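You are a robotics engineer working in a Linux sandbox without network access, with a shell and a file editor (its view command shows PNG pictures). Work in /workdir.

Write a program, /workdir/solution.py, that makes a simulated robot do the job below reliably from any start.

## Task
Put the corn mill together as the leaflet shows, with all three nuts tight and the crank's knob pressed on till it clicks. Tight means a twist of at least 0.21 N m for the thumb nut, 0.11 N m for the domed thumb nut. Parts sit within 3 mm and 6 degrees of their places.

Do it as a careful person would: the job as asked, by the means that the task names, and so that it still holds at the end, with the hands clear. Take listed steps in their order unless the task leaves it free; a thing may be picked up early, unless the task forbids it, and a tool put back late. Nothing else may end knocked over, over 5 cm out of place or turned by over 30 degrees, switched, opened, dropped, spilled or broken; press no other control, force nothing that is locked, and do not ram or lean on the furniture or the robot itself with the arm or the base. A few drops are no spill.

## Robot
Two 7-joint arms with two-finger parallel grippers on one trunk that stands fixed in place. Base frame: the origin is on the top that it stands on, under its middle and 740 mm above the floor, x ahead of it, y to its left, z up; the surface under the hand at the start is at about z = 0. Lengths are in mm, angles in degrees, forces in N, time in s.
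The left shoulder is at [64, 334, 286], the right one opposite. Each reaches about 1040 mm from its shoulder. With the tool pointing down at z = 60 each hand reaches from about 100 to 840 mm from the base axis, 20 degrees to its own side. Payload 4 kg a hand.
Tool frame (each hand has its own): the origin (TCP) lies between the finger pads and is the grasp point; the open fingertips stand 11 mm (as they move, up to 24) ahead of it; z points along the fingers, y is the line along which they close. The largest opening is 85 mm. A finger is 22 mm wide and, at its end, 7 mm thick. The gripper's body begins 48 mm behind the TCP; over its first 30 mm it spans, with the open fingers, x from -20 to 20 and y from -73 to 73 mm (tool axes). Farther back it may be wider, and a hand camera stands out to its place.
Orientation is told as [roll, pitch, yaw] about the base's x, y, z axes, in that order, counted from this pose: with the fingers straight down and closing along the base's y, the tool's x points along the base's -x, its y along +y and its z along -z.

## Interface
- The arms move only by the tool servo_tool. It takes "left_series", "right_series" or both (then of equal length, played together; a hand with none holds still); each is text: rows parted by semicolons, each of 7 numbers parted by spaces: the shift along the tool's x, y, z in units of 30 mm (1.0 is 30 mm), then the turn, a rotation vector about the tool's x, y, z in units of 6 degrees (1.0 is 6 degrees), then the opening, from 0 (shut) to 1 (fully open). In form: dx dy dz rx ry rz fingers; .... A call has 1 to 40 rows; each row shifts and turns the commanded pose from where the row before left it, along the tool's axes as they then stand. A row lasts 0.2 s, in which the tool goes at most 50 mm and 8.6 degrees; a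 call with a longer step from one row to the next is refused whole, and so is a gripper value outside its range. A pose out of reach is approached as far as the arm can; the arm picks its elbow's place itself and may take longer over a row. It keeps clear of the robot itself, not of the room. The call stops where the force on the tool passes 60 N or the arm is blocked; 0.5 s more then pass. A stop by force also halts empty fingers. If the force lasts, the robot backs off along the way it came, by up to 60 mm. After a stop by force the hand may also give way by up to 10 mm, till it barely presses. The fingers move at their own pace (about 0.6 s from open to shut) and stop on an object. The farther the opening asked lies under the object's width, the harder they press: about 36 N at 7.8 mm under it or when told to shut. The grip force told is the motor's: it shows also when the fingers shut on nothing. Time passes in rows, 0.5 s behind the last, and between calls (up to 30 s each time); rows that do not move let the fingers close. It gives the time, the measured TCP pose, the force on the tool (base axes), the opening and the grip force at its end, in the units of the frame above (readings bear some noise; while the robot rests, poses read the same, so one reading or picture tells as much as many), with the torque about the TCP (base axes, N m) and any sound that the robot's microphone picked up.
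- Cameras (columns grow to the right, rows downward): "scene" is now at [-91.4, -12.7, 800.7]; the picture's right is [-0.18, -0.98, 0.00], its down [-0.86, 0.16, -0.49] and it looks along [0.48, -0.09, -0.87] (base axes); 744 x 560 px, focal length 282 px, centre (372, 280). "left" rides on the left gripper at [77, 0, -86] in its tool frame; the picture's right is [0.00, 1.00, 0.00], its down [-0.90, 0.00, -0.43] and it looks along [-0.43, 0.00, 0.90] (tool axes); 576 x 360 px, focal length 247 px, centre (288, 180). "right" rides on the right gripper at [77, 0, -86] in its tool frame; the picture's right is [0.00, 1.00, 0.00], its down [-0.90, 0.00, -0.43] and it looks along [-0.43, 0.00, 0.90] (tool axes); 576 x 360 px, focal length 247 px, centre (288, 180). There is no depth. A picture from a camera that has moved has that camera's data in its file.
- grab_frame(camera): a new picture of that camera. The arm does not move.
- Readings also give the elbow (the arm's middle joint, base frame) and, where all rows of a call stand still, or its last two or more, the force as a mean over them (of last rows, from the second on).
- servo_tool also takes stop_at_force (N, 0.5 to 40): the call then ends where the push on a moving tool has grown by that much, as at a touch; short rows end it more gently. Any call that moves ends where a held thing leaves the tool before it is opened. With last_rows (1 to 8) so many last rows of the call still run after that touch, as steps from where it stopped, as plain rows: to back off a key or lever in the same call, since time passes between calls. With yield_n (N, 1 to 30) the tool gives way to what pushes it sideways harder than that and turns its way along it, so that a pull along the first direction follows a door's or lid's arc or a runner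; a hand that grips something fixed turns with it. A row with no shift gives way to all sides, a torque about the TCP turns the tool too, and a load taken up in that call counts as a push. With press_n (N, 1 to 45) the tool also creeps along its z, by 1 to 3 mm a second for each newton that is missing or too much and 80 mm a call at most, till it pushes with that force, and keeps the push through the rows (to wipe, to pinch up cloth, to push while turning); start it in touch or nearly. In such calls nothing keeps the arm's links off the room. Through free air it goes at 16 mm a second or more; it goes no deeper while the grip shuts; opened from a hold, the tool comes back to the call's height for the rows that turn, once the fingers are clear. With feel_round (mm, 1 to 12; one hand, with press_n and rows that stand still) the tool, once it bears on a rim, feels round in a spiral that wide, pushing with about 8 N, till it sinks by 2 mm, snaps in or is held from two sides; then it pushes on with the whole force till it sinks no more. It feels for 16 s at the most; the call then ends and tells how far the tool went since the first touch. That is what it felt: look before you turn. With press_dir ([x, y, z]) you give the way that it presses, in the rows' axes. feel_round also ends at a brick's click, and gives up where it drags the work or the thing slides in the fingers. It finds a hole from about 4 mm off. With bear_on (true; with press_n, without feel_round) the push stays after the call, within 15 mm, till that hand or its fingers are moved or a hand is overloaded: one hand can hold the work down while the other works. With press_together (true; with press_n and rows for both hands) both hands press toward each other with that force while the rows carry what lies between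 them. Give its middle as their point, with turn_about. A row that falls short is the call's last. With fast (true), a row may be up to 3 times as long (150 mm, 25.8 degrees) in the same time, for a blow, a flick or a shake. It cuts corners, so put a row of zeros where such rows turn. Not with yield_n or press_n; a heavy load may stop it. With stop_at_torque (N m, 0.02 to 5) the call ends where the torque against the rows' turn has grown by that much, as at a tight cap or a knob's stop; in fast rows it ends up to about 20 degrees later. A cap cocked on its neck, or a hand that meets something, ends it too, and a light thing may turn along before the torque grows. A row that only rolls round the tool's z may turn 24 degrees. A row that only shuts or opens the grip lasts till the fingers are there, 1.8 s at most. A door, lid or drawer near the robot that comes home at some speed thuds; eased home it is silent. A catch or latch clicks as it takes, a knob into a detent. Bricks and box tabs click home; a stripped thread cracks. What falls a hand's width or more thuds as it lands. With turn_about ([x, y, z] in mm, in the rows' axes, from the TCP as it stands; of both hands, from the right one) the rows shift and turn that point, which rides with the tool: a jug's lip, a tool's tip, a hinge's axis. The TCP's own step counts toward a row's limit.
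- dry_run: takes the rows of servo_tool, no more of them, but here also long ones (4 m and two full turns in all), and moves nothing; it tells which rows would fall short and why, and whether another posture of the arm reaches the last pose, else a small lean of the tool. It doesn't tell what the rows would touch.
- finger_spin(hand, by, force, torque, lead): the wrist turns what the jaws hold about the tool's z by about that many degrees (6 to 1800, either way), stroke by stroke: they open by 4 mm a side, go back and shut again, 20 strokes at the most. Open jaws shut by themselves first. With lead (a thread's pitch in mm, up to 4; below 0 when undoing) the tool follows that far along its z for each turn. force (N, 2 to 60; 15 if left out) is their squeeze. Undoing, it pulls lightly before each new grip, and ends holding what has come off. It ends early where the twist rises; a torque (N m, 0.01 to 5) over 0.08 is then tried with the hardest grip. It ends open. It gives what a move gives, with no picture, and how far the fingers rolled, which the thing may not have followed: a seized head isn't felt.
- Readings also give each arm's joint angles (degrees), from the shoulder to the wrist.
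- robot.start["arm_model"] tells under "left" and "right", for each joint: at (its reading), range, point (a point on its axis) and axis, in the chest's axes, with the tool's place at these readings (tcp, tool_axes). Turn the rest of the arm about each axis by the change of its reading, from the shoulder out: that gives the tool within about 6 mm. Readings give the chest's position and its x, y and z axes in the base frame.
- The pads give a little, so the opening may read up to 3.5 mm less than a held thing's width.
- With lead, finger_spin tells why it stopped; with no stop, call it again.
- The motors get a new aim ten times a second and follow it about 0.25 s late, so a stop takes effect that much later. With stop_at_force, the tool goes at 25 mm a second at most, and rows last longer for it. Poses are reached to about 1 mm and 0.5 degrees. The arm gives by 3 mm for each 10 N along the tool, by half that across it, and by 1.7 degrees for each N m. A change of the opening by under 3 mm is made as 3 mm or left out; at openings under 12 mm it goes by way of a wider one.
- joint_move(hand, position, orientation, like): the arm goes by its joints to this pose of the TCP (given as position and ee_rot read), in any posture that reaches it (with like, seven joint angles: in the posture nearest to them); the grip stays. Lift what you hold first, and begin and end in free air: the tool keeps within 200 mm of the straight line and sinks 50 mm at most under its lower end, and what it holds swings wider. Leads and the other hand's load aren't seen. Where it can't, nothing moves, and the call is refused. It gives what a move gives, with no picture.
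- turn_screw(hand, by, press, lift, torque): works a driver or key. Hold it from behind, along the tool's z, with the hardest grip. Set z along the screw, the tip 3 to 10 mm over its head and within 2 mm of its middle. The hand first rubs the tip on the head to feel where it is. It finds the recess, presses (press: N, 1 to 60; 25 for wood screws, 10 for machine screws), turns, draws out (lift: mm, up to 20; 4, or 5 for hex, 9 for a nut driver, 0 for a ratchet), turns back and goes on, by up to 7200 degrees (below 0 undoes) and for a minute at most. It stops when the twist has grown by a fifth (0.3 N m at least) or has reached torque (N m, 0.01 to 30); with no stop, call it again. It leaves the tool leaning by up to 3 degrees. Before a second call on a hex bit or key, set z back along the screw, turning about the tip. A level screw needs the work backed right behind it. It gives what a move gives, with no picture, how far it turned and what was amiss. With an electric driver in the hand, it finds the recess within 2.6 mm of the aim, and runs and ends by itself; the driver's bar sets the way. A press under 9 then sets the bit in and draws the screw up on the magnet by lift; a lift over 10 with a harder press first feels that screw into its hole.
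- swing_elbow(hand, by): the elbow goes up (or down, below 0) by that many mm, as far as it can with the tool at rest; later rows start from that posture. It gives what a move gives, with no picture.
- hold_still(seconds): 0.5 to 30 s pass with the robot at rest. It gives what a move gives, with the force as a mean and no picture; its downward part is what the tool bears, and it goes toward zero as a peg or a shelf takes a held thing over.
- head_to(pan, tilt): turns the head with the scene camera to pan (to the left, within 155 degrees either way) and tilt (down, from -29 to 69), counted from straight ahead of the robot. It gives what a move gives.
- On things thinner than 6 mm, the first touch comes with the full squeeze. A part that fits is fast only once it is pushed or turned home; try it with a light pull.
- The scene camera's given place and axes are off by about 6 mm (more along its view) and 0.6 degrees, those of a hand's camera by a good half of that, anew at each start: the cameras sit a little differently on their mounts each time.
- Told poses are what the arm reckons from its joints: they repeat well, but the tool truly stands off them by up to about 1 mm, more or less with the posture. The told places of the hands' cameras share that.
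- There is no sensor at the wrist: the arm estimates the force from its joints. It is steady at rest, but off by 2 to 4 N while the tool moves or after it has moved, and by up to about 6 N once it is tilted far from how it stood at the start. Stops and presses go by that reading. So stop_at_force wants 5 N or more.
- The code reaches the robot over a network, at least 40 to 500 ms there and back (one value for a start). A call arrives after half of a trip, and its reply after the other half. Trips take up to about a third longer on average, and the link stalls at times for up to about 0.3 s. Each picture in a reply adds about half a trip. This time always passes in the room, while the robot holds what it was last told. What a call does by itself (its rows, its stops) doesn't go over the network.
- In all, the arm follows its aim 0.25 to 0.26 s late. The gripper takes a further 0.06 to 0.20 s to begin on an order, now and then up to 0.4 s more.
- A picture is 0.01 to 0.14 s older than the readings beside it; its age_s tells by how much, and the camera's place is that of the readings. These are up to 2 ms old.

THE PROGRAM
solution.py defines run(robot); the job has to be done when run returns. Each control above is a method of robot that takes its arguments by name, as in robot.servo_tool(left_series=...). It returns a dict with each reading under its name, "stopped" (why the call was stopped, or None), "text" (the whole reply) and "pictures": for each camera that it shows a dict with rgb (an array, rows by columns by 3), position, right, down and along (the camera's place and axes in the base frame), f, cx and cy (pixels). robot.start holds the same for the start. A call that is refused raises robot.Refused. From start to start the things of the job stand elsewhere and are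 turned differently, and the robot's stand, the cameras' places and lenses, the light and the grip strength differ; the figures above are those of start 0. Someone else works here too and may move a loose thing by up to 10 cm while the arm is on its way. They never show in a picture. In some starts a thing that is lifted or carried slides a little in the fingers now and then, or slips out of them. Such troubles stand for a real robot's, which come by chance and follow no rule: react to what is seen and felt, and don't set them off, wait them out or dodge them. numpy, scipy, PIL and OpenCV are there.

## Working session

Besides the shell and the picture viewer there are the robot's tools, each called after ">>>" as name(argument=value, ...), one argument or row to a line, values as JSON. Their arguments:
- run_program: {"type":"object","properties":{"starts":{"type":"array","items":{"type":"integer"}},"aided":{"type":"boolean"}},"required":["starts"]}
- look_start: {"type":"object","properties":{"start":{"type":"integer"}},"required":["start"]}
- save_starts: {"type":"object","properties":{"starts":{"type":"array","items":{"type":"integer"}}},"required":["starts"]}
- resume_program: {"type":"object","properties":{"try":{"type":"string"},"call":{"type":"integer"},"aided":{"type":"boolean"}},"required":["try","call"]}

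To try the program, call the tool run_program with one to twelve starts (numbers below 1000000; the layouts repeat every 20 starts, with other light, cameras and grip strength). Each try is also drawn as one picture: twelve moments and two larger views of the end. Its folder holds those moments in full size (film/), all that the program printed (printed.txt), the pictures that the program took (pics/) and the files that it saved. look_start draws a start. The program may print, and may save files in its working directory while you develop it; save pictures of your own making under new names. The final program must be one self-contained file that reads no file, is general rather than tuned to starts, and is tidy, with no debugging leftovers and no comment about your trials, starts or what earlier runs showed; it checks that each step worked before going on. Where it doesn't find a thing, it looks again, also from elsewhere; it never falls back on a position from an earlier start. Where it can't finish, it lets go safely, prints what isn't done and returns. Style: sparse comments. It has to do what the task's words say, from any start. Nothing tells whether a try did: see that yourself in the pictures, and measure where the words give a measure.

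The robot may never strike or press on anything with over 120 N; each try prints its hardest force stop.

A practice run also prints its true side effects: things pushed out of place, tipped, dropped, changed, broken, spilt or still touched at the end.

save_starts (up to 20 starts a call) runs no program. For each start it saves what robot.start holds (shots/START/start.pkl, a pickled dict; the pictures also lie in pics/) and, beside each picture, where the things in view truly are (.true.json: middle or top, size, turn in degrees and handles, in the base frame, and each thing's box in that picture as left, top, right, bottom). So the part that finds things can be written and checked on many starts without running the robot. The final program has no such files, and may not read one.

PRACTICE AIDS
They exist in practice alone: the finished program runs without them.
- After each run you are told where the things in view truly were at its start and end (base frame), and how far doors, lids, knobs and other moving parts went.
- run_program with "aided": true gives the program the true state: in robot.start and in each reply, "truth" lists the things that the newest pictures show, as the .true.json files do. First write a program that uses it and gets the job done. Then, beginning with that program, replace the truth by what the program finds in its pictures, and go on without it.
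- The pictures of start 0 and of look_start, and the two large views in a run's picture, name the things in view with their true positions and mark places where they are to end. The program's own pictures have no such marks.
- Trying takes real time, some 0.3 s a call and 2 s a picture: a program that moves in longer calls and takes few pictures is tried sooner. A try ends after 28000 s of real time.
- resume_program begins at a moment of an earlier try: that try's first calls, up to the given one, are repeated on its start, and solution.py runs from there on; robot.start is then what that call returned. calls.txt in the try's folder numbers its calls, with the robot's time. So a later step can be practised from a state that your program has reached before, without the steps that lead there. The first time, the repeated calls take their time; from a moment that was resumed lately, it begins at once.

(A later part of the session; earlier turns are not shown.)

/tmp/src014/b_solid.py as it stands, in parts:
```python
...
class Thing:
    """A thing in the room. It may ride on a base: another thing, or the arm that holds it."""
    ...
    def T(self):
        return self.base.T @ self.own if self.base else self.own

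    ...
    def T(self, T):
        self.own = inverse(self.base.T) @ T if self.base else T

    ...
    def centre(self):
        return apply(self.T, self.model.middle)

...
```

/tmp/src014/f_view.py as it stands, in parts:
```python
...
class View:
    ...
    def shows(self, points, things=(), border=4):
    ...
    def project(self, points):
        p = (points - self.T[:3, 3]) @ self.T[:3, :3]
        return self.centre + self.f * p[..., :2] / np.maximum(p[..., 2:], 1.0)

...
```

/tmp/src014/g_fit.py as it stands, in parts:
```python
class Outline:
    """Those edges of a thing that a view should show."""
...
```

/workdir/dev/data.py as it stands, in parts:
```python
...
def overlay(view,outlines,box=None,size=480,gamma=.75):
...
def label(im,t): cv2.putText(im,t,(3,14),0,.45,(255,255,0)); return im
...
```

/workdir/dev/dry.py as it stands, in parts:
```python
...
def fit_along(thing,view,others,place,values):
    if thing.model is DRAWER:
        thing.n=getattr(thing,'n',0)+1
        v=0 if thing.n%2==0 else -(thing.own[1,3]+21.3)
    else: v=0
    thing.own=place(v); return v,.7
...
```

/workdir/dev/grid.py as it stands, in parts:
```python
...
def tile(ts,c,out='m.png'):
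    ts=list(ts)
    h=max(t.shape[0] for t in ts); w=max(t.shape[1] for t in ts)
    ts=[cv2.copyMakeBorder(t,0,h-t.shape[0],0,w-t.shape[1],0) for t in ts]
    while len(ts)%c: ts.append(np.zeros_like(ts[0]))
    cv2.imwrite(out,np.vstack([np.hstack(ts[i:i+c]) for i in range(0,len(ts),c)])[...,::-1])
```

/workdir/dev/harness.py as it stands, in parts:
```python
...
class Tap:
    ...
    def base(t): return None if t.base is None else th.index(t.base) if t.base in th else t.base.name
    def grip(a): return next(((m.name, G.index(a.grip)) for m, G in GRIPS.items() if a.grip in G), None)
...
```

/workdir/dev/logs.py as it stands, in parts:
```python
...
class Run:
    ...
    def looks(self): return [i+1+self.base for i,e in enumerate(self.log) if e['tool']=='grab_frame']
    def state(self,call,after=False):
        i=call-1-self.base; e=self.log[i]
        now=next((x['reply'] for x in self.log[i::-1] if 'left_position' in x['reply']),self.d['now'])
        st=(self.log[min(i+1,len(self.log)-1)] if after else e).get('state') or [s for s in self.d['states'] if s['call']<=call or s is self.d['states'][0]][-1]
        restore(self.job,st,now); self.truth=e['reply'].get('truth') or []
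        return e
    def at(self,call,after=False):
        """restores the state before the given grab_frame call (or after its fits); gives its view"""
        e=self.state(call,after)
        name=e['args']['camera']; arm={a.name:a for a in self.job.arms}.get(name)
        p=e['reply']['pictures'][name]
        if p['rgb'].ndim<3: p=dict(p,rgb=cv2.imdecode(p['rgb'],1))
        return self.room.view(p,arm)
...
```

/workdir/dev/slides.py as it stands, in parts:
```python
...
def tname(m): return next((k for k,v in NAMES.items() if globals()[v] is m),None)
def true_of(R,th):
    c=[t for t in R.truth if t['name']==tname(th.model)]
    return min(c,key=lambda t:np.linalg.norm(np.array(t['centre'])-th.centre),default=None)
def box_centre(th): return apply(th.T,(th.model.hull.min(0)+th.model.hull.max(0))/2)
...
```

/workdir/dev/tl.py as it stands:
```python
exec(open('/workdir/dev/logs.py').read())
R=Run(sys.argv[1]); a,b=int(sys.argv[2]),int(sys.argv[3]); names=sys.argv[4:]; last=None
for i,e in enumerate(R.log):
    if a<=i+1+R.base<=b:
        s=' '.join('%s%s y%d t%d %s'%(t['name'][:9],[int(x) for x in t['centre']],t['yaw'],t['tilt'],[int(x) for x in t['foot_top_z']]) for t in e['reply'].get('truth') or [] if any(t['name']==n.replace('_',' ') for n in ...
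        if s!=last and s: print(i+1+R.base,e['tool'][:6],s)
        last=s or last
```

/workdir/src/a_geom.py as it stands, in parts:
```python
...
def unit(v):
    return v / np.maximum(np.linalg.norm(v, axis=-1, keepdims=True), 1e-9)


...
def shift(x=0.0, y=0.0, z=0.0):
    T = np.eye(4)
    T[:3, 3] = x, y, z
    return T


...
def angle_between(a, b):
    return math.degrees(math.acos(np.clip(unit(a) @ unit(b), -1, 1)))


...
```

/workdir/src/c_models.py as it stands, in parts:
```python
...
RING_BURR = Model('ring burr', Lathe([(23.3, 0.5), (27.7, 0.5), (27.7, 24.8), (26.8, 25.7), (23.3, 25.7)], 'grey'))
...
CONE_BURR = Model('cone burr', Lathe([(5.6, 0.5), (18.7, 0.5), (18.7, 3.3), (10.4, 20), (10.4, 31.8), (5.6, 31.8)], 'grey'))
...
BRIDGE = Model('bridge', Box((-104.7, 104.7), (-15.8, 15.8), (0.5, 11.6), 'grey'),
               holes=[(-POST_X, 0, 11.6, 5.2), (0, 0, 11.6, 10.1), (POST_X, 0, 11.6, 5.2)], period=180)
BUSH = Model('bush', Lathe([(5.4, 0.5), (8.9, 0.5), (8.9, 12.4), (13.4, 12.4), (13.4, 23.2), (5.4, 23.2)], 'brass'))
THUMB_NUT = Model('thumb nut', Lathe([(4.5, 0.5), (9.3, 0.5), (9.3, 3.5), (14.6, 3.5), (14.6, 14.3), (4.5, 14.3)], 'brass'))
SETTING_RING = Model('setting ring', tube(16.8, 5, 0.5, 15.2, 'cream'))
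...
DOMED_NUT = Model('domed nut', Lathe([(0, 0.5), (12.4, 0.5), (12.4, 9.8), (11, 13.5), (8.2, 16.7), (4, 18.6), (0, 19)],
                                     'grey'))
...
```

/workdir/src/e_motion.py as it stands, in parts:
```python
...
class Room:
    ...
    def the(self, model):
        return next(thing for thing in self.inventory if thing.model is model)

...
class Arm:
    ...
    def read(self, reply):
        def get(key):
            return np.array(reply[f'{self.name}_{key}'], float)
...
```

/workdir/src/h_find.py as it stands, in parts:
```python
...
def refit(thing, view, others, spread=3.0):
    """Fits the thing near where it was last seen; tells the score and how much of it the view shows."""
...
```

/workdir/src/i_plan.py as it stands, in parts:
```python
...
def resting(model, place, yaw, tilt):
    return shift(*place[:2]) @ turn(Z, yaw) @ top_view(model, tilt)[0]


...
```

```bash
cd /workdir && export OMP_NUM_THREADS=1 OPENBLAS_NUM_THREADS=1; cat > dev/t_rest.py <<'EOF'
exec(open('/workdir/dev/slides.py').read().split("if __name__")[0])
ims=[]
for name,model,calls in (('015_start0',THUMB_NUT,(278,290,293,295)),('015_start5',BUSH,(234,247,251,253,264,266)),('014_start7',SETTING_RING,())):
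    R=Run(name)
    if not calls: calls=[c for c in R.looks() if 383<c<410]
    for c in calls:
        v=R.at(c,True); cands=[t for t in R.truth if t['name']==tname(model)]
        if not cands: continue
        t=max(cands,key=lambda t:t['tilt']) if c!=278 else cands[0]
        if not v.shows(np.array([t['centre']]))[0]: continue
        res=[]
        for tilt in (0,180):
            th=Thing(model,resting(model,t['centre'],0,tilt)); s=refit(th,v,[]); res.append((s[0],th))
        th=res[t['tilt']>90][1]; o=Outline(v,th); px=v.project(th.hull)
        box=(px.min(0)-6,px.max(0)+6)
        ims.append(label(overlay(v,[],box,size=300),'%s %d t%d sl%.0f d%.0f'%(name[4:],c,t['tilt'],angle_between(v.eye-th.centre,Z),np.linalg.norm(v.eye-th.centre))))
        ims.append(label(overlay(v,[o],box,size=300),'up %.2f down %.2f'%(res[0][0],res[1][0])))
tile(ims,6)
EOF
python dev/t_rest.py; cat dev/grid.py | head -30
```

```text
import pickle,sys,numpy as np,cv2
def rectify(pic,O,U,V,ur,vr,k):
    u,v=np.meshgrid(np.arange(ur[0],ur[1],1/k),np.arange(vr[0],vr[1],1/k))
    P=O+u[...,None]*U+v[...,None]*V-pic['position']
    z=P@pic['along']
    mx=(pic['cx']-0.5+pic['f']*(P@pic['right'])/z).astype('f4'); my=(pic['cy']-0.5+pic['f']*(P@pic['down'])/z).astype('f4')
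    return cv2.remap(pic['rgb'],mx,my,cv2.INTER_CUBIC)
def grid(im,ur,vr,k,step=10,gamma=0.6):
    im=(255*(im/255.)**gamma).astype('u1'); ov=im.copy()
    for u in range(-(-ur[0]//step)*step,ur[1],step):
        x=int(round((u-ur[0])*k)); cv2.line(ov,(x,0),(x,im.shape[0]),(255,0,0) if u%(5*step)==0 else (0,255,255))
    for v in range(-(-vr[0]//step)*step,vr[1],step):
        y=int(round((v-vr[0])*k)); cv2.line(ov,(0,y),(im.shape[1],y),(255,0,0) if v%(5*step)==0 else (0,255,255))
    im=cv2.addWeighted(im,.7,ov,.3,0)
    for u in range(-(-ur[0]//step)*step,ur[1],step):
        if u%(2*step)==0: cv2.putText(im,str(u),(int((u-ur[0])*k)-10,12),0,0.38,(0,0,255))
    for v in range(-(-vr[0]//step)*step,vr[1],step):
        if v%(2*step)==0: cv2.putText(im,str(v),(0,int((v-vr[0])*k)+4),0,0.38,(0,0,255))
    return im
def tile(ts,c,out='m.png'):
    ts=list(ts)
    h=max(t.shape[0] for t in ts); w=max(t.shape[1] for t in ts)
    ts=[cv2.copyMakeBorder(t,0,h-t.shape[0],0,w-t.shape[1],0) for t in ts]
    while len(ts)%c: ts.append(np.zeros_like(ts[0]))
    cv2.imwrite(out,np.vstack([np.hstack(ts[i:i+c]) for i in range(0,len(ts),c)])[...,::-1])
```

View /workdir/m.png

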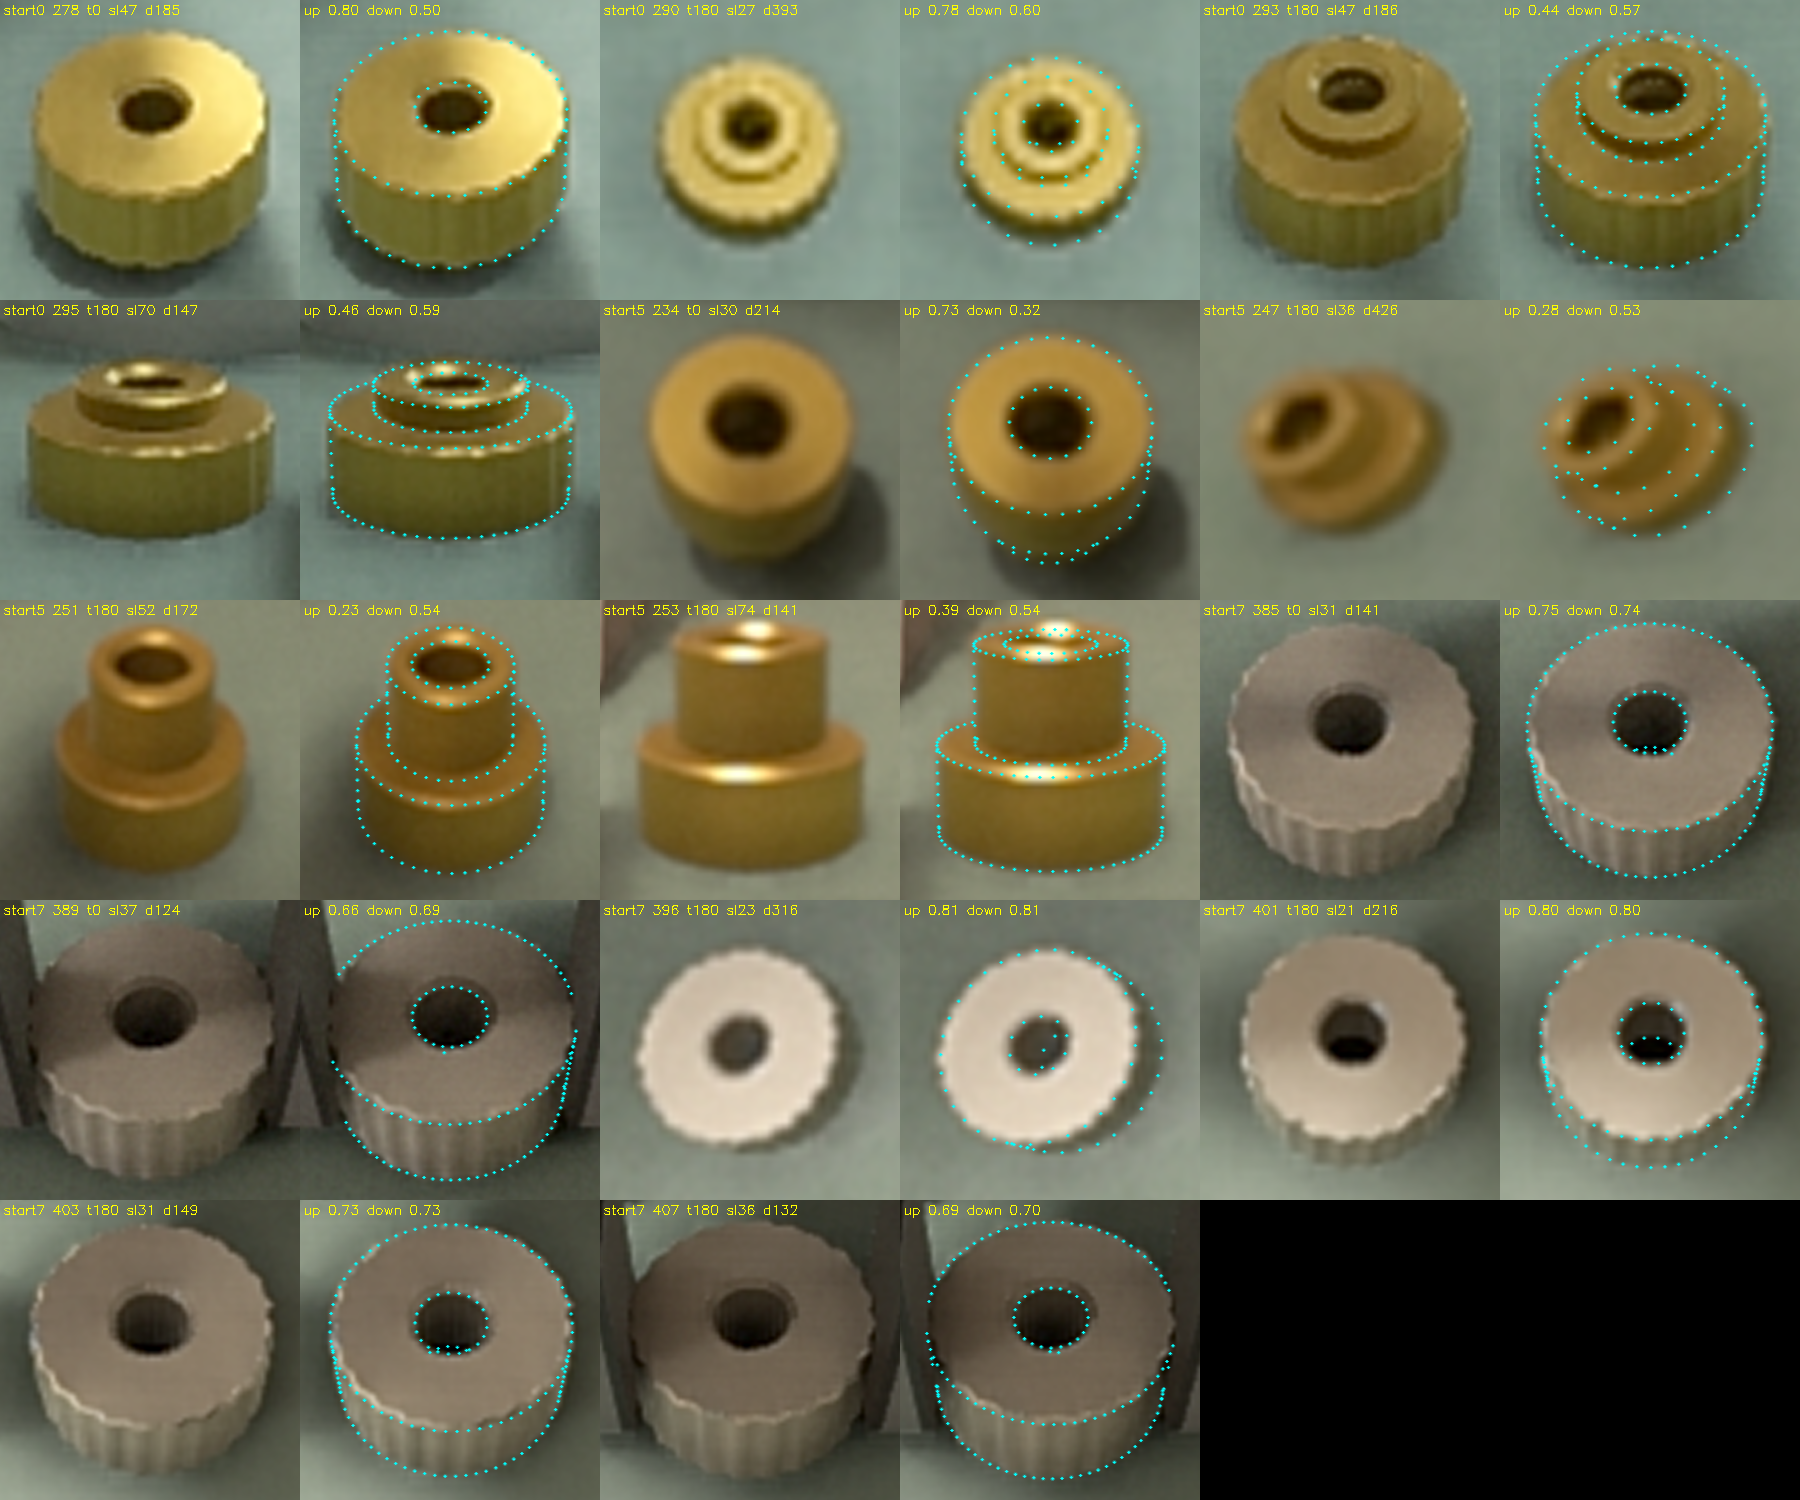

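```bash
cd /workdir && for s in 8 15 18; do echo == $s; grep -B4 -A6 "not as it seemed" runs/015_start$s/notes.txt | cut -c1-170; done | head -90
```

```text
== 8
[329 860s] === step 10
[329 860s] reach for thumb nut right 0 1.42
[334 872s] confirm thumb nut 0.42 1.0 [-0.12 -0.34  0.  ] 0.0
[334 872s] rivals [0.6  0.31]
[334 872s] TROUBLE the thumb nut is not as it seemed
[340 888s] swept 106 1 3.5
[340 888s] found thumb nut 0.71 [372.47 237.97   7.4 ] 1.0 [(0.48, 'thumb nut', 2), (0.29, 'thumb nut', 8)]
[340 888s] still lost []
[340 888s] reach for thumb nut right 0 3.43
[345 899s] confirm thumb nut 0.51 1.0 [-1.37 -1.36  0.  ] 0.0
[345 899s] rivals [0.68 0.36]
[345 899s] TROUBLE the thumb nut is not as it seemed
[350 912s] swept 106 1 0.0
[350 912s] found thumb nut 0.54 [370.4  236.59   7.4 ] 1.0 [(0.3, 'thumb nut', 11), (0.3, 'thumb nut', 8)]
[350 912s] still lost []
[350 912s] reach for thumb nut left 0 5.08
[354 928s] confirm thumb nut 0.71 1.0 [ 1.65 -0.42  0.  ] -0.0
[354 928s] rivals [0.65 0.3 ]
== 15
[335 968s] === step 10
[335 968s] reach for thumb nut left 0 12.47
[339 980s] confirm thumb nut 0.51 1.0 [ 1.25 -3.04  0.  ] 0.0
[339 980s] rivals [0.59 0.32]
[339 980s] TROUBLE the thumb nut is not as it seemed
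[346 990s] swept 115 2 0.0
[346 990s] found thumb nut 0.7 [ 194.32 -199.12    7.4 ] 1.0 [(0.44, 'thumb nut', 1), (0.27, 'thumb nut', 10)]
[346 990s] still lost []
[346 990s] reach for thumb nut left 0 14.6
[349 997s] confirm thumb nut 0.67 1.0 [-0.59  0.49  0.  ] 0.0
[349 997s] rivals [0.57 0.34]
== 18
[265 558s] let go thumb nut [ 0.    0.   -0.32] [-0.1 -0.8  0. ]
[268 561s] reach for thumb nut left 0 11.23
[273 575s] confirm thumb nut 0.55 1.0 [-0.24 -1.01  0.  ] 0.0
[273 575s] rivals [0.66 0.29]
[273 575s] TROUBLE the thumb nut is not as it seemed
[280 593s] swept 252 2 0.5
[280 593s] found thumb nut 0.77 [ 204.05 -192.42    7.4 ] 1.0 [(0.63, 'thumb nut', 320), (0.43, 'thumb nut', 320)]
[280 593s] found thumb nut 0.63 [ 460.26 -384.16    7.4 ] 1.0 [(0.43, 'thumb nut', 1), (0.28, 'thumb nut', 10)]
[280 593s] still lost []
[280 593s] reach for thumb nut left 0 13.14
[283 600s] confirm thumb nut 0.52 1.0 [-1.11  0.1   0.  ] -0.0
[283 600s] rivals [0.61 0.31]
[283 600s] TROUBLE the thumb nut is not as it seemed
[289 614s] swept 251 2 0.0
[289 614s] found thumb nut 0.65 [ 203.7  -192.68    7.4 ] 1.0 [(0.64, 'thumb nut', 320), (0.64, 'thumb nut', 320)]
[289 614s] found thumb nut 0.64 [ 460.4  -384.27    7.4 ] 1.0 [(0.64, 'thumb nut', 0), (0.45, 'thumb nut', 1)]
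[289 614s] still lost []
[289 614s] reach for thumb nut left 0 15.19
[293 624s] confirm thumb nut 0.51 1.0 [-0.41  0.7   0.  ] -0.0
[293 624s] rivals [0.61 0.32]
[293 624s] TROUBLE the thumb nut is not as it seemed
[299 639s] swept 251 2 3.0
[299 639s] found thumb nut 0.79 [ 202.82 -193.52    7.4 ] 1.0 [(0.51, 'thumb nut', 319), (0.52, 'thumb nut', 1)]
[299 639s] found thumb nut 0.51 [ 458.32 -383.84    7.4 ] 1.0 [(0.43, 'thumb nut', 9), (0.4, 'thumb nut', 10)]
[299 639s] still lost []
[299 639s] reach for thumb nut left 0 17.34
[303 650s] confirm thumb nut 0.62 1.0 [0.41 1.9  0.  ] 0.0
```

```bash
cd /workdir && for s in 8 14; do echo == $s; grep -B9 -A10 "drawer is not home" runs/015_start$s/notes.txt | cut -c1-170; done; echo; grep -B12 -A3 "sleeve stays" runs/015_start9/notes.txt | cut -c1-170; grep -B3 -A3 REFUSED runs/015_start9/notes.txt | cut -c1-330; grep -c REFUSED runs/015*/notes.txt
```

```text
== 8
[79 193s] confirm case 0.49 0.18 [-1.17  0.52  0.  ] -0.07
[82 197s] in hand drawer 0.62 0.3 0.65
[82 197s] confirm case 0.43 0.17 [ 0.16 -0.29  0.  ] -0.04
[85 205s] let go drawer [-0.07 -0.    1.09] [ 0.2  0.5 -0.8]
[91 215s] confirm case 0.78 0.26 [-0.13 -0.13  0.  ] 0.18
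[91 215s] drawer 30.24 0.54
[96 227s] pushed stopped in row 10 (right hand): the force on the tool changed by as mu 7.81 [-1.   0.8  0.6]
[100 231s] confirm case 0.65 0.37 [ 0.38  0.03 -0.  ] -0.05
[100 231s] drawer 8.01 0.3
[100 231s] TROUBLE the drawer is not home
[105 247s] confirm case 0.81 0.34 [0.54 0.22 0.  ] -0.05
[105 247s] drawer 0.34 0.55
[110 257s] pushed stopped in row 9 (left hand): the force on the tool changed by as much 7.79 [ 0.7 -0.2 -0.5]
[114 262s] confirm case 0.79 0.4 [-0.13 -0.2   0.  ] -0.01
[114 262s] drawer 0.24 0.65
[115 264s] === step 1
[115 264s] reach for ring burr left 0 1.31
[119 274s] confirm ring burr 0.64 1.0 [1.23 1.07 0.  ] 0.0
[119 274s] rivals [0.21 0.23]
[121 276s] confirm ring burr 0.66 1.0 [0.3 0.2 0. ] -0.0
== 14
[69 185s] confirm case 0.61 0.22 [0.48 0.67 0.  ] 0.05
[72 188s] in hand drawer 0.58 -0.47 0.64
[72 188s] confirm case 0.56 0.19 [-0.2   0.62  0.  ] 0.03
[75 196s] let go drawer [0.35 0.   1.2 ] [-0.3 -0.3 -1.5]
[81 207s] confirm case 0.81 0.27 [-0.78 -0.27  0.  ] -0.05
[81 207s] drawer 28.64 0.59
[86 218s] pushed stopped in row 10 (left hand): the force on the tool changed by as muc 7.61 [-1.4 -3.2 -1.5]
[90 223s] confirm case 0.73 0.4 [ 0.13 -0.03  0.  ] 0.07
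[90 223s] drawer 7.67 0.27
[90 223s] TROUBLE the drawer is not home
[95 236s] confirm case 0.79 0.22 [-0.23 -0.18 -0.  ] -0.05
[95 236s] drawer 7.74 0.27
[100 246s] pushed stopped in row 9 (right hand): the force on the tool changed by as muc 5.29 [-0.3 -0.1 -1.6]
[104 250s] confirm case 0.78 0.23 [-0.1  -0.11  0.  ] -0.03
[104 250s] drawer 0.12 0.53
[105 253s] === step 1
[105 253s] reach for ring burr left 0 2.17
[108 266s] confirm ring burr 0.63 1.0 [0.09 0.23 0.  ] 0.0
[108 266s] rivals [0.29 0.36]
[110 268s] confirm ring burr 0.68 1.0 [-0.17  0.27  0.  ] 0.0

[193 490s] confirm sleeve 0.78 1.0 [0.27 0.12 0.  ] 0.0
[193 490s] glance sleeve 0.81 1.0
[196 496s] gripped 20.0 19.8 34.8 [0.7 0.  2.5]
[201 507s] in hand sleeve 0.16 12.87 0.23
[201 507s] confirm case 0.6 0.57 [-0.09 -0.03  0.  ] 0.04
[203 510s] in hand sleeve 0.29 12.45 0.3
[203 510s] confirm case 0.61 0.55 [-0.14 -0.35  0.  ] -0.0
[205 518s] sink stopped in row 26 (left hand): the force on the tool changed by as muc [ 0.38 -0.57 21.5 ] [-0.5 -1.   3.2]
[206 524s]    >> servo_tool the left tool went since the first touch: [-1.3, 0.2, -0.3] | stopped in row 5 (left hand): it sank and bears again, or is held from two sides
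[206 524s] feel [-1.02 -0.17 21.1 ] [-0.2 -2.1  2. ]
[207 527s] press [ 0.2 -0.2 21. ] [-1.2 -0.6  7.4]
[208 527s] in hand sleeve 0.24 14.91 0.28
[208 527s] TROUBLE the sleeve stays 21 mm above its seat
[211 537s] in hand sleeve 0.28 13.73 0.38
[211 537s] confirm case 0.67 0.61 [-0.13 -0.18  0.  ] -0.01
[213 540s] in hand sleeve 0.45 12.12 0.54
[213 540s] confirm case 0.65 0.6 [0.53 0.13 0.  ] -0.03
[215 548s] sink stopped in row 26 (left hand): the force on the tool changed by as muc [-0.08 -0.17 20.8 ] [ 0.1 -1.6  2.3]
[216 566s]    >> servo_tool the left tool went since the first touch: [1.2, -1.1, -0.9]
[216 566s] feel [ 1.32 -1.17 20.1 ] [-11.8   6.7  12. ]
[217 568s] press [ 0.  -0.1 20.1] [-10.9   5.9   6.8]
[218 568s] in hand sleeve 0.25 9.47 0.27
[218 568s] TROUBLE the sleeve stays 20 mm above its seat
[222 589s]    >> joint_move heard: thud | stopped (left hand): the held thing left the tool; the commanded pose is now the measured one
[222 589s] TROUBLE the sleeve slipped out of the fingers
[227 596s] swept 115 1 0.0
[510 1715s] crank 0.43 0.94 0.69
[510 1715s] set aside knob [ 204.82 -110.39   12.54]
[510 1715s] reach for knob left 83 60.47
[512 1727s] REFUSED joint_move it found no way there; nothing moved {'position': array([ 182., -398.,  127.]), 'like': array([ 76.,  61.,   0.,  41., -10.,  67., -48.])} [array([ -0., -22.,  -0., 100.,  -0., 102.,  26.]), array([143., -22.,  -4., 100.,  -1., 102., -79.])]
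[514 1732s] REFUSED joint_move it found no way there; nothing moved {'position': array([ 182., -398.,  127.]), 'like': array([ 76.,  61.,   0.,  41., -10.,  67., -48.])} [array([ 36.,  20.,  -3.,  70.,  -4.,  85., -12.]), array([143., -22.,  -4., 100.,  -1., 102., -79.])]
[516 1736s] REFUSED joint_move it found no way there; nothing moved {'position': array([ 182., -398.,  127.]), 'like': array([ 76.,  61.,   0.,  41., -10.,  67., -48.])} [array([ 56.,  40.,  -3.,  55.,  -6.,  76., -31.]), array([143., -22.,  -4., 100.,  -1., 102., -79.])]
[517 1738s] TROUBLE the left arm refuses: it found no way there; nothing moved
[520 1744s] confirm case 0.8 0.36 [ 0.45 -0.82  0.  ] 0.03
[520 1744s] crank 0.51 0.81 0.7
runs/015_start0/notes.txt:0
runs/015_start13/notes.txt:0
runs/015_start14/notes.txt:1
runs/015_start15/notes.txt:0
runs/015_start18/notes.txt:1
runs/015_start2/notes.txt:0
runs/015_start5/notes.txt:0
runs/015_start7/notes.txt:0
runs/015_start8/notes.txt:1
runs/015_start9/notes.txt:3
```

```bash
cd /workdir && export OMP_NUM_THREADS=1 OPENBLAS_NUM_THREADS=1; python dev/tl.py 015_start9 194 223 sleeve; python dev/slides.py 015_start0 015_start2 015_start5 015_start7 015_start8 015_start9 015_start13 015_start14 015_start15 015_start18 | cut -c1-150 | head -150; sed -n 12,30p dev/slides.py
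```

```text
194 servo_ sleeve[458, 362, 38] y-115 t0 [0, 76] sleeve[501, 315, 38] y-122 t0 [0, 76]
196 servo_ sleeve[458, 362, 38] y-115 t0 [0, 76] sleeve[501, 315, 38] y-122 t0 [0, 77]
197 servo_ sleeve[458, 362, 38] y-115 t0 [0, 76] sleeve[500, 315, 48] y-108 t1 [9, 86]
198 servo_ sleeve[458, 362, 38] y-115 t0 [0, 76] sleeve[500, 315, 112] y-108 t1 [74, 151]
199 joint_ sleeve[458, 362, 38] y-115 t0 [0, 76] sleeve[306, 82, 341] y149 t2 [302, 379]
200 joint_ sleeve[458, 362, 38] y-115 t0 [0, 76] sleeve[398, -10, 244] y149 t2 [205, 282]
201 grab_f sleeve[458, 362, 38] y-115 t0 [0, 76] sleeve[398, -10, 245] y149 t1 [206, 283]
202 servo_ sleeve[458, 362, 38] y-115 t0 [0, 76] sleeve[398, -11, 198] y149 t1 [160, 237]
205 servo_ sleeve[458, 362, 38] y-115 t0 [0, 76] sleeve[398, -11, 112] y149 t1 [74, 151]
206 servo_ sleeve[458, 362, 38] y-115 t0 [0, 76] sleeve[398, -11, 112] y149 t0 [74, 151]
207 servo_ sleeve[458, 362, 38] y-115 t0 [0, 76] sleeve[398, -11, 112] y149 t0 [74, 150]
209 servo_ sleeve[458, 362, 38] y-115 t0 [0, 76] sleeve[398, -11, 254] y149 t0 [216, 293]
210 joint_ sleeve[458, 362, 38] y-115 t0 [0, 76] sleeve[397, -11, 244] y179 t1 [206, 283]
211 grab_f sleeve[458, 362, 38] y-115 t0 [0, 76] sleeve[397, -11, 245] y179 t1 [207, 283]
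212 servo_ sleeve[458, 362, 38] y-115 t0 [0, 76] sleeve[398, -11, 198] y179 t1 [160, 236]
213 grab_f sleeve[458, 362, 38] y-115 t0 [0, 76] sleeve[398, -11, 198] y179 t1 [160, 237]
215 servo_ sleeve[458, 362, 38] y-115 t0 [0, 76] sleeve[398, -11, 112] y179 t0 [74, 151]
216 servo_ sleeve[458, 362, 38] y-115 t0 [0, 76] sleeve[399, -12, 112] y179 t1 [74, 151]
219 servo_ sleeve[458, 362, 38] y-115 t0 [0, 76] sleeve[402, -13, 256] y179 t3 [217, 295]
220 joint_ sleeve[458, 362, 38] y-115 t0 [0, 76] sleeve[402, -13, 255] y179 t3 [216, 294]
222 joint_ sleeve[458, 362, 38] y-115 t0 [0, 76] sleeve[220, -118, 27] y-127 t71 [1, 52]
223 servo_ sleeve[458, 362, 38] y-115 t0 [0, 76] sleeve[226, -120, 10] y-107 t90 [-4, 23]
015_start2 182 joint_ cone burr grip 30 moved [-0.7  0.7  0. ] err [-0.2  0.4 -0.3] tilt err 3
015_start8 200 servo_ hopper grip 45 moved [-4.8 -2.  -1.6] err [ 0.1 -2.4 -9.1] tilt err 9
015_start9 197 servo_ sleeve grip 0 moved [-0.8  0.4 20.6] err [-1.1  1.2 20.8] tilt err 1
015_start9 219 servo_ sleeve grip 0 moved [-2.4  1.2 -0.7] err [-2.9  1.2 19.7] tilt err 2
015_start9 451 joint_ crank grip 0 moved [-0.8 -1.   2.5] err [-0.7 -0.5  2.8] tilt err 3
015_start9 532 joint_ knob grip -115 moved [-0.4 -0.   0.1] err [-0.2 -0.3 -0.4] tilt err 50
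015_start9 533 joint_ knob grip -115 moved [-0.   0.5  0.4] err [-0.3  0.2  0.1] tilt err -0
015_start18 490 joint_ knob grip 100 moved [0.1 0.3 0.1] err [0.5 0.5 0.2] tilt err 20
015_start18 492 joint_ knob grip 100 moved [ 0.8 -0.1 -0.1] err [ 0.5 -0.1 -0.2] tilt err 0
    for c in range(R.base+1,R.base+len(R.log)):
        e=R.state(c,True)
        for a in R.job.arms:
            if not a.load: last.pop(a.name,None); continue
            t=true_of(R,a.load)
            if t is None: continue
            p=apply(inverse(a.T),t['centre']); err=p-apply(inverse(a.T),box_centre(a.load)); dt=t['tilt']-min(angle_between(a.load.T[:3,2],Z),angle_between(a.load.T[:3,2],-Z))
            l=last.get(a.name)
            if l is not None and l[0] is a.load.model and (np.linalg.norm(p-l[1])>2.2 or np.linalg.norm(err-l[2])>2.2 or abs(dt-l[3])>4) and np.linalg.norm(a.force)<5:
                print(name,c,e['tool'][:6],a.load.name,'grip',a.grip.tilt,'moved',(p-l[1]).round(1),'err',err.round(1),'tilt err %.0f'%dt)
            last[a.name]=(a.load.model,p,err,dt)
```

```bash
cd /workdir && export OMP_NUM_THREADS=1 OPENBLAS_NUM_THREADS=1; awk '/=== step 4/,/=== step 5/' runs/015_start8/notes.txt | cut -c1-170; python dev/tl.py 015_start8 188 206 hopper; grep -h "gripped" runs/01[45]_start*/notes.txt | awk '{print $5,$4}' | sort -n | awk '{a[$1]=a[$1]" "$2} END{for(k in a) print k":"a[k]}' | sort -n
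```

```text
[182 386s] === step 4
[182 386s] reach for hopper left 45 16.96
[185 399s] confirm hopper 0.63 0.85 [-0.36  1.69  0.  ] -0.0
[185 399s] rivals []
[187 402s] confirm hopper 0.72 0.93 [0.17 0.25 0.  ] 0.0
[190 406s] gripped 5.2 4.8 22.1 [ 1.7 -1.1  0.6]
[195 417s] in hand hopper 0.23 0.38 0.27
[195 417s] confirm case 0.77 0.15 [-0.34 -0.03  0.  ] -0.0
[197 419s] in hand hopper 0.23 0.38 0.29
[197 419s] confirm case 0.73 0.18 [-0.04 -0.06  0.  ] -0.03
[199 429s] sink stopped in row 36 (left hand): the force on the tool changed by as muc [ 1.14 -0.42  6.1 ] [ 1.1  0.6 -1.1]
[200 432s]    >> servo_tool the left tool went since the first touch: [2.9, -0.9, -8.0] | stopped in row 5 (left hand): it sank and bears again, or is held from two sides
[200 432s] feel [ 5.14 -0.72 -3.  ] [1.8 0.8 1. ]
[201 434s] press [ 1.2 -0.3 -4. ] [ 2.5 -0.2  6. ]
[201 434s] let go hopper [ 2.12  5.8  -3.49] [ 2.5 -0.2  6. ]
[205 440s] === step 5
188 servo_ hopper[125, 155, 29] y-175 t0 [0, 57]
190 servo_ hopper[133, 150, 29] y175 t1 [-1, 60]
191 servo_ hopper[133, 150, 60] y175 t1 [30, 90]
192 servo_ hopper[133, 151, 126] y176 t2 [95, 156]
193 joint_ hopper[320, 79, 362] y178 t45 [292, 432]
194 joint_ hopper[398, 73, 272] y-79 t1 [242, 302]
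196 servo_ hopper[397, 73, 246] y-79 t1 [216, 276]
199 servo_ hopper[398, 72, 129] y-79 t3 [97, 160]
200 servo_ hopper[399, 69, 125] y-78 t10 [86, 164]
201 servo_ hopper[400, 69, 126] y-78 t11 [86, 165]
202 servo_ hopper[400, 69, 124] y-78 t9 [85, 162]
4.8: 4.4 4.4 4.8 4.8 4.8 4.9 4.9 4.9 5.1 5.1 5.2 5.2 5.2 5.2 5.2 5.2 5.2
5: 4.8 4.8 4.8
7.8: 7.9 8.0 8.0 8.0 8.0 8.0 8.0 8.1 8.1 8.1 8.1 8.1 8.1 8.1
9.8: 10.0 10.0 10.0 10.0 10.0 10.0 10.0 10.0 10.1 10.1 10.1 10.1 9.6 9.9 9.9 9.9
13.8: 14.0 14.0 14.0 14.0 14.0 14.0 14.0 14.1 14.1 14.1 14.1 14.1 14.1 14.1
19.8: 19.2 19.5 19.6 19.6 19.6 19.6 19.6 19.6 19.6 19.6 19.6 19.7 19.7 19.7 19.8 19.9 19.9 19.9 19.9 19.9 20.0 20.0 20.0 20.0 20.0 20.0 20.0 20.0 20.0 20.0 20.0 20.0
21: 21.1 21.1 21.1 21.2 21.2 21.6 21.6 21.6 21.6 21.7 21.8 21.9 21.9 22.0 22.0 22.0
24.9: 0.0 0.0 24.0 24.0 24.0 24.0 24.3 24.4 24.4 24.4 24.4 24.8 24.8 24.8 24.8 24.8 24.8 24.8 24.9 24.9 25.0 25.0
27: 0.0 0.0 0.0 18.0 23.5 25.9 26.0 26.0 26.0 26.3 26.3 26.5 26.5 26.5 26.7 26.7 26.8 26.8 26.8 26.8 26.9 26.9
29.2: 0.0 0.0 0.0 0.0 0.0 0.0 28.9 28.9 29.1 29.2 29.2 29.2 29.2 29.2 29.2 29.2 29.4 29.5 29.6 29.6 29.6 29.6 29.6 29.6 29.6 29.6 29.6 29.6 29.7 29.7 29.7 30.0 30.0 30.0 30.0 30.0 30.0 30.0 30.0 30.1
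31.8: 31.1 31.2 31.2 31.2 31.3 31.5 31.5 31.5 31.6 31.6 31.6 31.6 31.6 31.6 31.6 31.7 31.7 31.9 32.0 32.0
32: 31.8 31.8 31.9 31.9 31.9 31.9 32.0 32.0 32.0 32.0 32.0 32.0 32.1 32.1 32.1
33.3: 32.8 32.9 33.1 33.5 33.6 33.6 33.6 33.6 33.7 33.9 34.0 34.0 34.0
55.6: 54.8 55.1 55.1 55.2 55.2 55.5 55.5 55.6 55.6 55.6 55.7 55.7 55.7 56.0 56.0 56.0 56.0 56.1
```

```bash
cd /workdir && export OMP_NUM_THREADS=1 OPENBLAS_NUM_THREADS=1; cat > /tmp/ih.py <<'EOF'
exec(open('/workdir/dev/slides.py').read().split("if __name__")[0])
R=Run('015_start9'); ims=[]
for c in (201,203,208,211,213,218):
    v=R.at(c); load=R.job.arms[0].load; 
    if c==201: start=load.own
    down=unit(-load.base.T[2,:3]*[1,0,1]); sc=[]
    for by in np.arange(0,34,1.):
        load.own=shift(*by*down)@start; o=Outline(v,load); sc.append(o.score())
    by,score=fit_along(load,v,(),lambda by:shift(*by*down)@start,np.arange(0,32,.7))
    print(c,by,score,np.array(sc))
    o=Outline(v,load); ims.append(overlay(v,[o],((220,130),(360,270)),size=420))
tile(ims,3)
EOF
python /tmp/ih.py
```

```text
201 19.792034458290956 0.268873180513863 [0.16 0.15 0.15 0.18 0.16 0.15 0.13 0.16 0.15 0.14 0.17 0.16 0.18 0.23 0.18 0.14 0.16 0.19 0.2  0.25 0.28 0.25 0.19 0.15 0.15 0.16 0.17 0.18 0.16 0.13 0.12 0.11 0.14
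 0.15]
203 19.79220332209752 0.39651202808282604 [0.29 0.26 0.27 0.3  0.28 0.28 0.26 0.28 0.26 0.26 0.27 0.25 0.28 0.28 0.27 0.25 0.25 0.27 0.3  0.35 0.39 0.33 0.28 0.25 0.25 0.25 0.26 0.27 0.26 0.22 0.21 0.21 0.21
 0.22]
208 18.183775317490714 0.3069721828353339 [0.24 0.28 0.27 0.24 0.24 0.23 0.24 0.24 0.26 0.26 0.24 0.23 0.23 0.25 0.27 0.28 0.26 0.27 0.31 0.3  0.29 0.28 0.23 0.19 0.19 0.19 0.23 0.23 0.23 0.21 0.22 0.22 0.22
 0.23]
211 20.11589858840453 0.48450172620845705 [0.28 0.3  0.31 0.34 0.29 0.28 0.29 0.29 0.3  0.32 0.3  0.32 0.36 0.37 0.39 0.38 0.39 0.41 0.42 0.44 0.48 0.42 0.35 0.32 0.32 0.34 0.36 0.35 0.35 0.32 0.32 0.31 0.32
 0.32]
213 19.830900672845917 0.6822761927142987 [0.45 0.43 0.44 0.47 0.47 0.45 0.46 0.48 0.46 0.48 0.47 0.49 0.53 0.52 0.51 0.49 0.53 0.58 0.6  0.65 0.68 0.61 0.52 0.5  0.5  0.5  0.5  0.49 0.5  0.47 0.46 0.45 0.45
 0.45]
218 18.628180803546464 0.39135424914043787 [0.25 0.24 0.24 0.23 0.25 0.24 0.24 0.26 0.27 0.28 0.26 0.28 0.24 0.24 0.23 0.24 0.28 0.31 0.37 0.39 0.31 0.26 0.23 0.22 0.25 0.24 0.24 0.24 0.23 0.23 0.26 0.28 0.29
 0.28]
```

View /workdir/m.png

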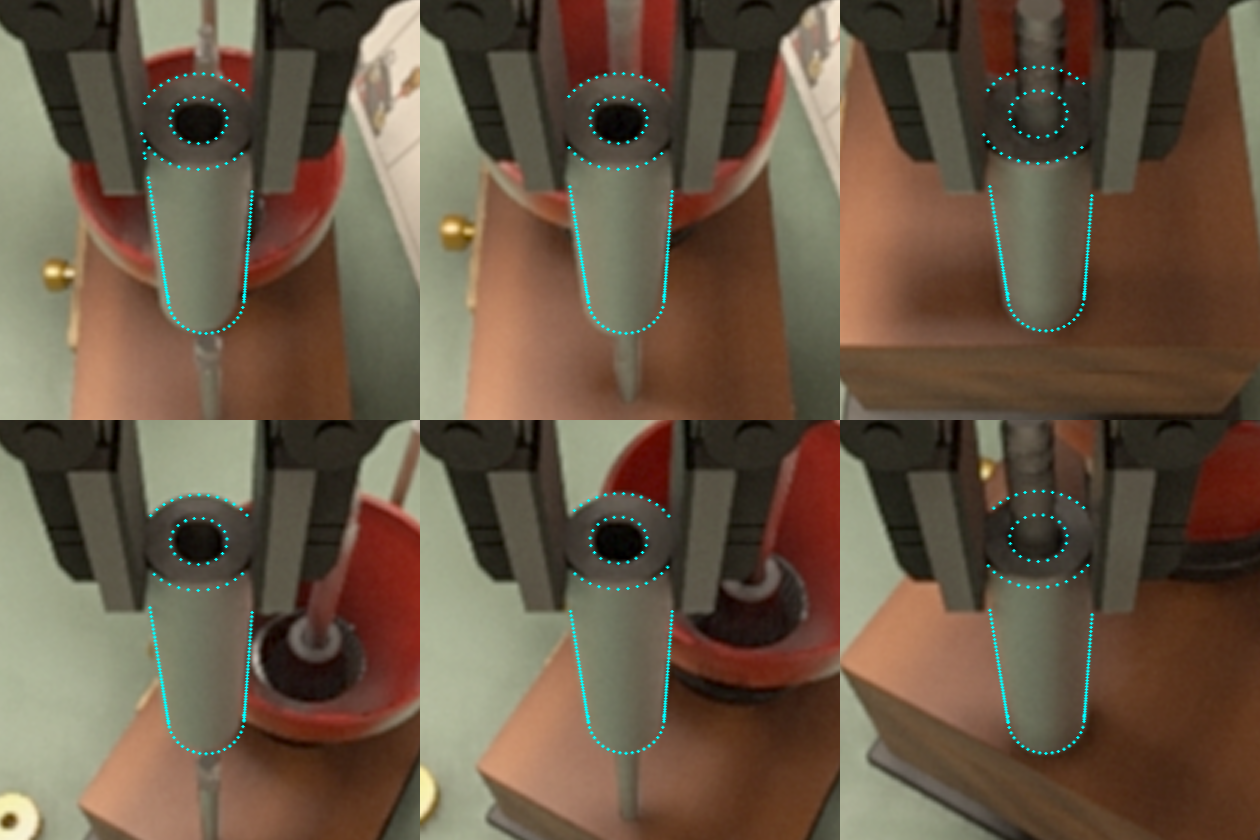

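```bash
cd /workdir && export OMP_NUM_THREADS=1 OPENBLAS_NUM_THREADS=1; cat > dev/inhand2.py <<'EOF'
"""Error of the believed in-hand pose after the lift: (along the tool's level x, along y, up), and the tilt."""
exec(open('/workdir/dev/slides.py').read().split("if __name__")[0])
import collections
tab=collections.defaultdict(list)
for name in sys.argv[1:]:
    R=Run(name); n={}
    for c in range(R.base+1,R.base+len(R.log)):
        e=R.state(c,True)
        for a in R.job.arms:
            if not a.load: n.pop(a.name,None); continue
            n[a.name]=n.get(a.name,0)+1
            t=true_of(R,a.load)
            if t is None or n[a.name]!=3: continue
            y=a.T[:3,1]; x=np.cross(y,Z); x=x*np.sign(x@a.T[:3,2]+1e-3*(x@-a.T[:3,0])); err=np.array(t['centre'])-box_centre(a.load)
            dt=t['tilt']-angle_between(a.load.T[:3,2],Z)
            tab[a.load.name,abs(a.grip.tilt)].append('(%.0f %.0f %.0f|%.0f)'%(err@x,err@y,err[2],dt))
for k in sorted(tab): print(k,' '.join(tab[k]).replace('-0 ','0 ').replace('-0|','0|').replace('-0)','0)'))
EOF
python dev/inhand2.py 015_start0 015_start2 015_start5 015_start7 015_start8 015_start9 015_start13 015_start14 015_start15 015_start18
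```

```text
('bridge', 0) (0 0 0|0) (-1 -1 -1|0) (0 0 0|0) (1 0 -1|0) (-1 1 0|0) (0 0 0|0) (-1 0 0|0)
('bridge', 30) (-2 0 0|0)
('bridge', 45) (0 1 0|0)
('bush', 0) (0 0 0|0) (0 0 1|0) (0 0 0|0) (-1 0 0|0) (0 0 0|0) (1 1 0|0)
('bush', 15) (0 0 0|0)
('bush', 30) (-1 0 1|0) (-1 0 1|0)
('bush', 45) (-1 0 0|0)
('cone burr', 30) (0 0 -1|0) (-1 0 0|0) (1 0 0|0) (0 0 0|0) (0 0 0|0) (-1 0 0|0) (1 0 0|0) (-1 1 -1|0) (1 0 -1|0)
('crank', 0) (-1 0 0|0) (0 0 0|0) (0 0 0|0) (0 0 0|0)
('crank', 15) (-1 1 0|0) (0 0 0|0) (0 0 0|0) (0 1 0|0)
('domed nut', 0) (0 0 0|0) (0 0 0|0) (0 0 0|0) (-1 0 0|0) (1 0 0|1) (0 1 0|1) (0 0 0|0) (0 0 1|0) (0 1 0|0)
('drawer', 0) (0 -1 1|0) (0 -1 0|0) (0 -1 0|0) (0 0 0|0) (0 0 0|0) (0 -1 0|0) (0 1 0|0) (-1 0 1|0)
('drawer', 20) (0 1 0|0) (0 0 0|0)
('drawer', 40) (-1 -1 0|0)
('hopper', 0) (1 1 0|0)
('hopper', 30) (-4 0 2|3) (-4 -1 1|2) (-3 0 1|2) (-3 0 2|2) (-3 -2 0|0) (-4 0 1|2) (-3 0 0|1) (-2 0 1|1)
('hopper', 45) (-9 -1 2|2)
('knob', 0) (0 0 1|0) (-1 0 0|0) (0 0 0|0) (1 0 0|0) (1 0 0|0) (0 0 1|0)
('knob', 35) (0 0 0|0) (0 0 0|0) (-1 0 1|0)
('knob', 45) (1 0 -1|0) (1 0 1|0)
('knob', 55) (0 0 -1|-1)
('knob', 83) (-1 -1 0|0)
('knob', 100) (0 0 0|0)
('knob', 115) (0 0 1|0)
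('ring burr', 0) (0 0 0|0) (0 0 -1|0) (0 -1 -1|0) (0 -1 -1|0) (0 0 0|0) (0 0 0|0) (0 0 0|0)
('ring burr', 15) (0 1 -1|0) (0 0 0|0)
('ring burr', 45) (-3 0 0|0) (0 0 0|0)
('setting ring', 0) (1 0 0|0) (0 0 0|0) (1 0 1|0) (0 0 0|0)
('setting ring', 15) (0 1 0|0) (0 0 1|0) (1 1 0|0)
('sleeve', 0) (-1 0 0|0) (1 0 0|0) (0 0 0|0) (-1 0 0|0) (1 1 0|0) (0 0 -1|0) (0 -1 0|1) (2 1 -22|1) (1 0 0|0) (0 0 0|0) (0 0 0|0) (0 0 0|0) (0 0 0|0) (1 0 0|0) (-1 0 0|0) (0 0 1|0)
('sleeve', 15) (0 0 -1|0) (0 0 0|0) (0 0 0|0)
('sleeve', 60) (0 0 0|0)
('spindle', 0) (-1 0 0|0)
('spindle', 15) (0 0 -1|0) (-1 0 0|0) (-1 0 0|0) (1 0 0|0) (0 0 0|0)
('spindle', 30) (0 1 0|0) (0 0 -1|0) (2 0 0|0)
('thumb nut', 0) (-1 0 0|0) (0 0 0|1) (1 0 1|2) (0 0 0|1) (0 -1 0|0) (0 0 0|1) (-1 1 0|1) (-1 0 0|0) (0 0 0|1) (0 0 1|2) (0 0 1|1) (1 1 0|1) (-1 0 0|1) (0 1 1|0) (-1 0 1|1)
('thumb nut', 15) (0 0 0|0)
('thumb nut', 30) (0 0 0|0)
('thumb nut', 45) (0 0 0|0) (1 0 0|2)
```

```bash
cd /workdir && export OMP_NUM_THREADS=1 OPENBLAS_NUM_THREADS=1; cat > /tmp/rb.py <<'EOF'
exec(open('/workdir/dev/slides.py').read().split("if __name__")[0])
ims=[]
for name,model in (('015_start13',RING_BURR),('015_start9',RING_BURR),('015_start13',CONE_BURR),('015_start13',BRIDGE),('015_start13',DOMED_NUT)):
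    R=Run(name); n=0
    for c in R.looks():
        if c<50: continue
        R.state(c,True); th=R.room.the(model)
        if th.lost or th.base is R.job.case: continue
        v=R.at(c,True); th=R.room.the(model)
        if np.linalg.norm(v.eye-th.centre)<190 and v.shows(th.centre[None])[0] and n<2:
            px=v.project(th.hull); n+=1
            ims.append(label(overlay(v,[],(px.min(0)-6,px.max(0)+6),size=360),'%s %d'%(name[4:],c)))
tile(ims,5)
EOF
python /tmp/rb.py
```

```text
(no output)
```

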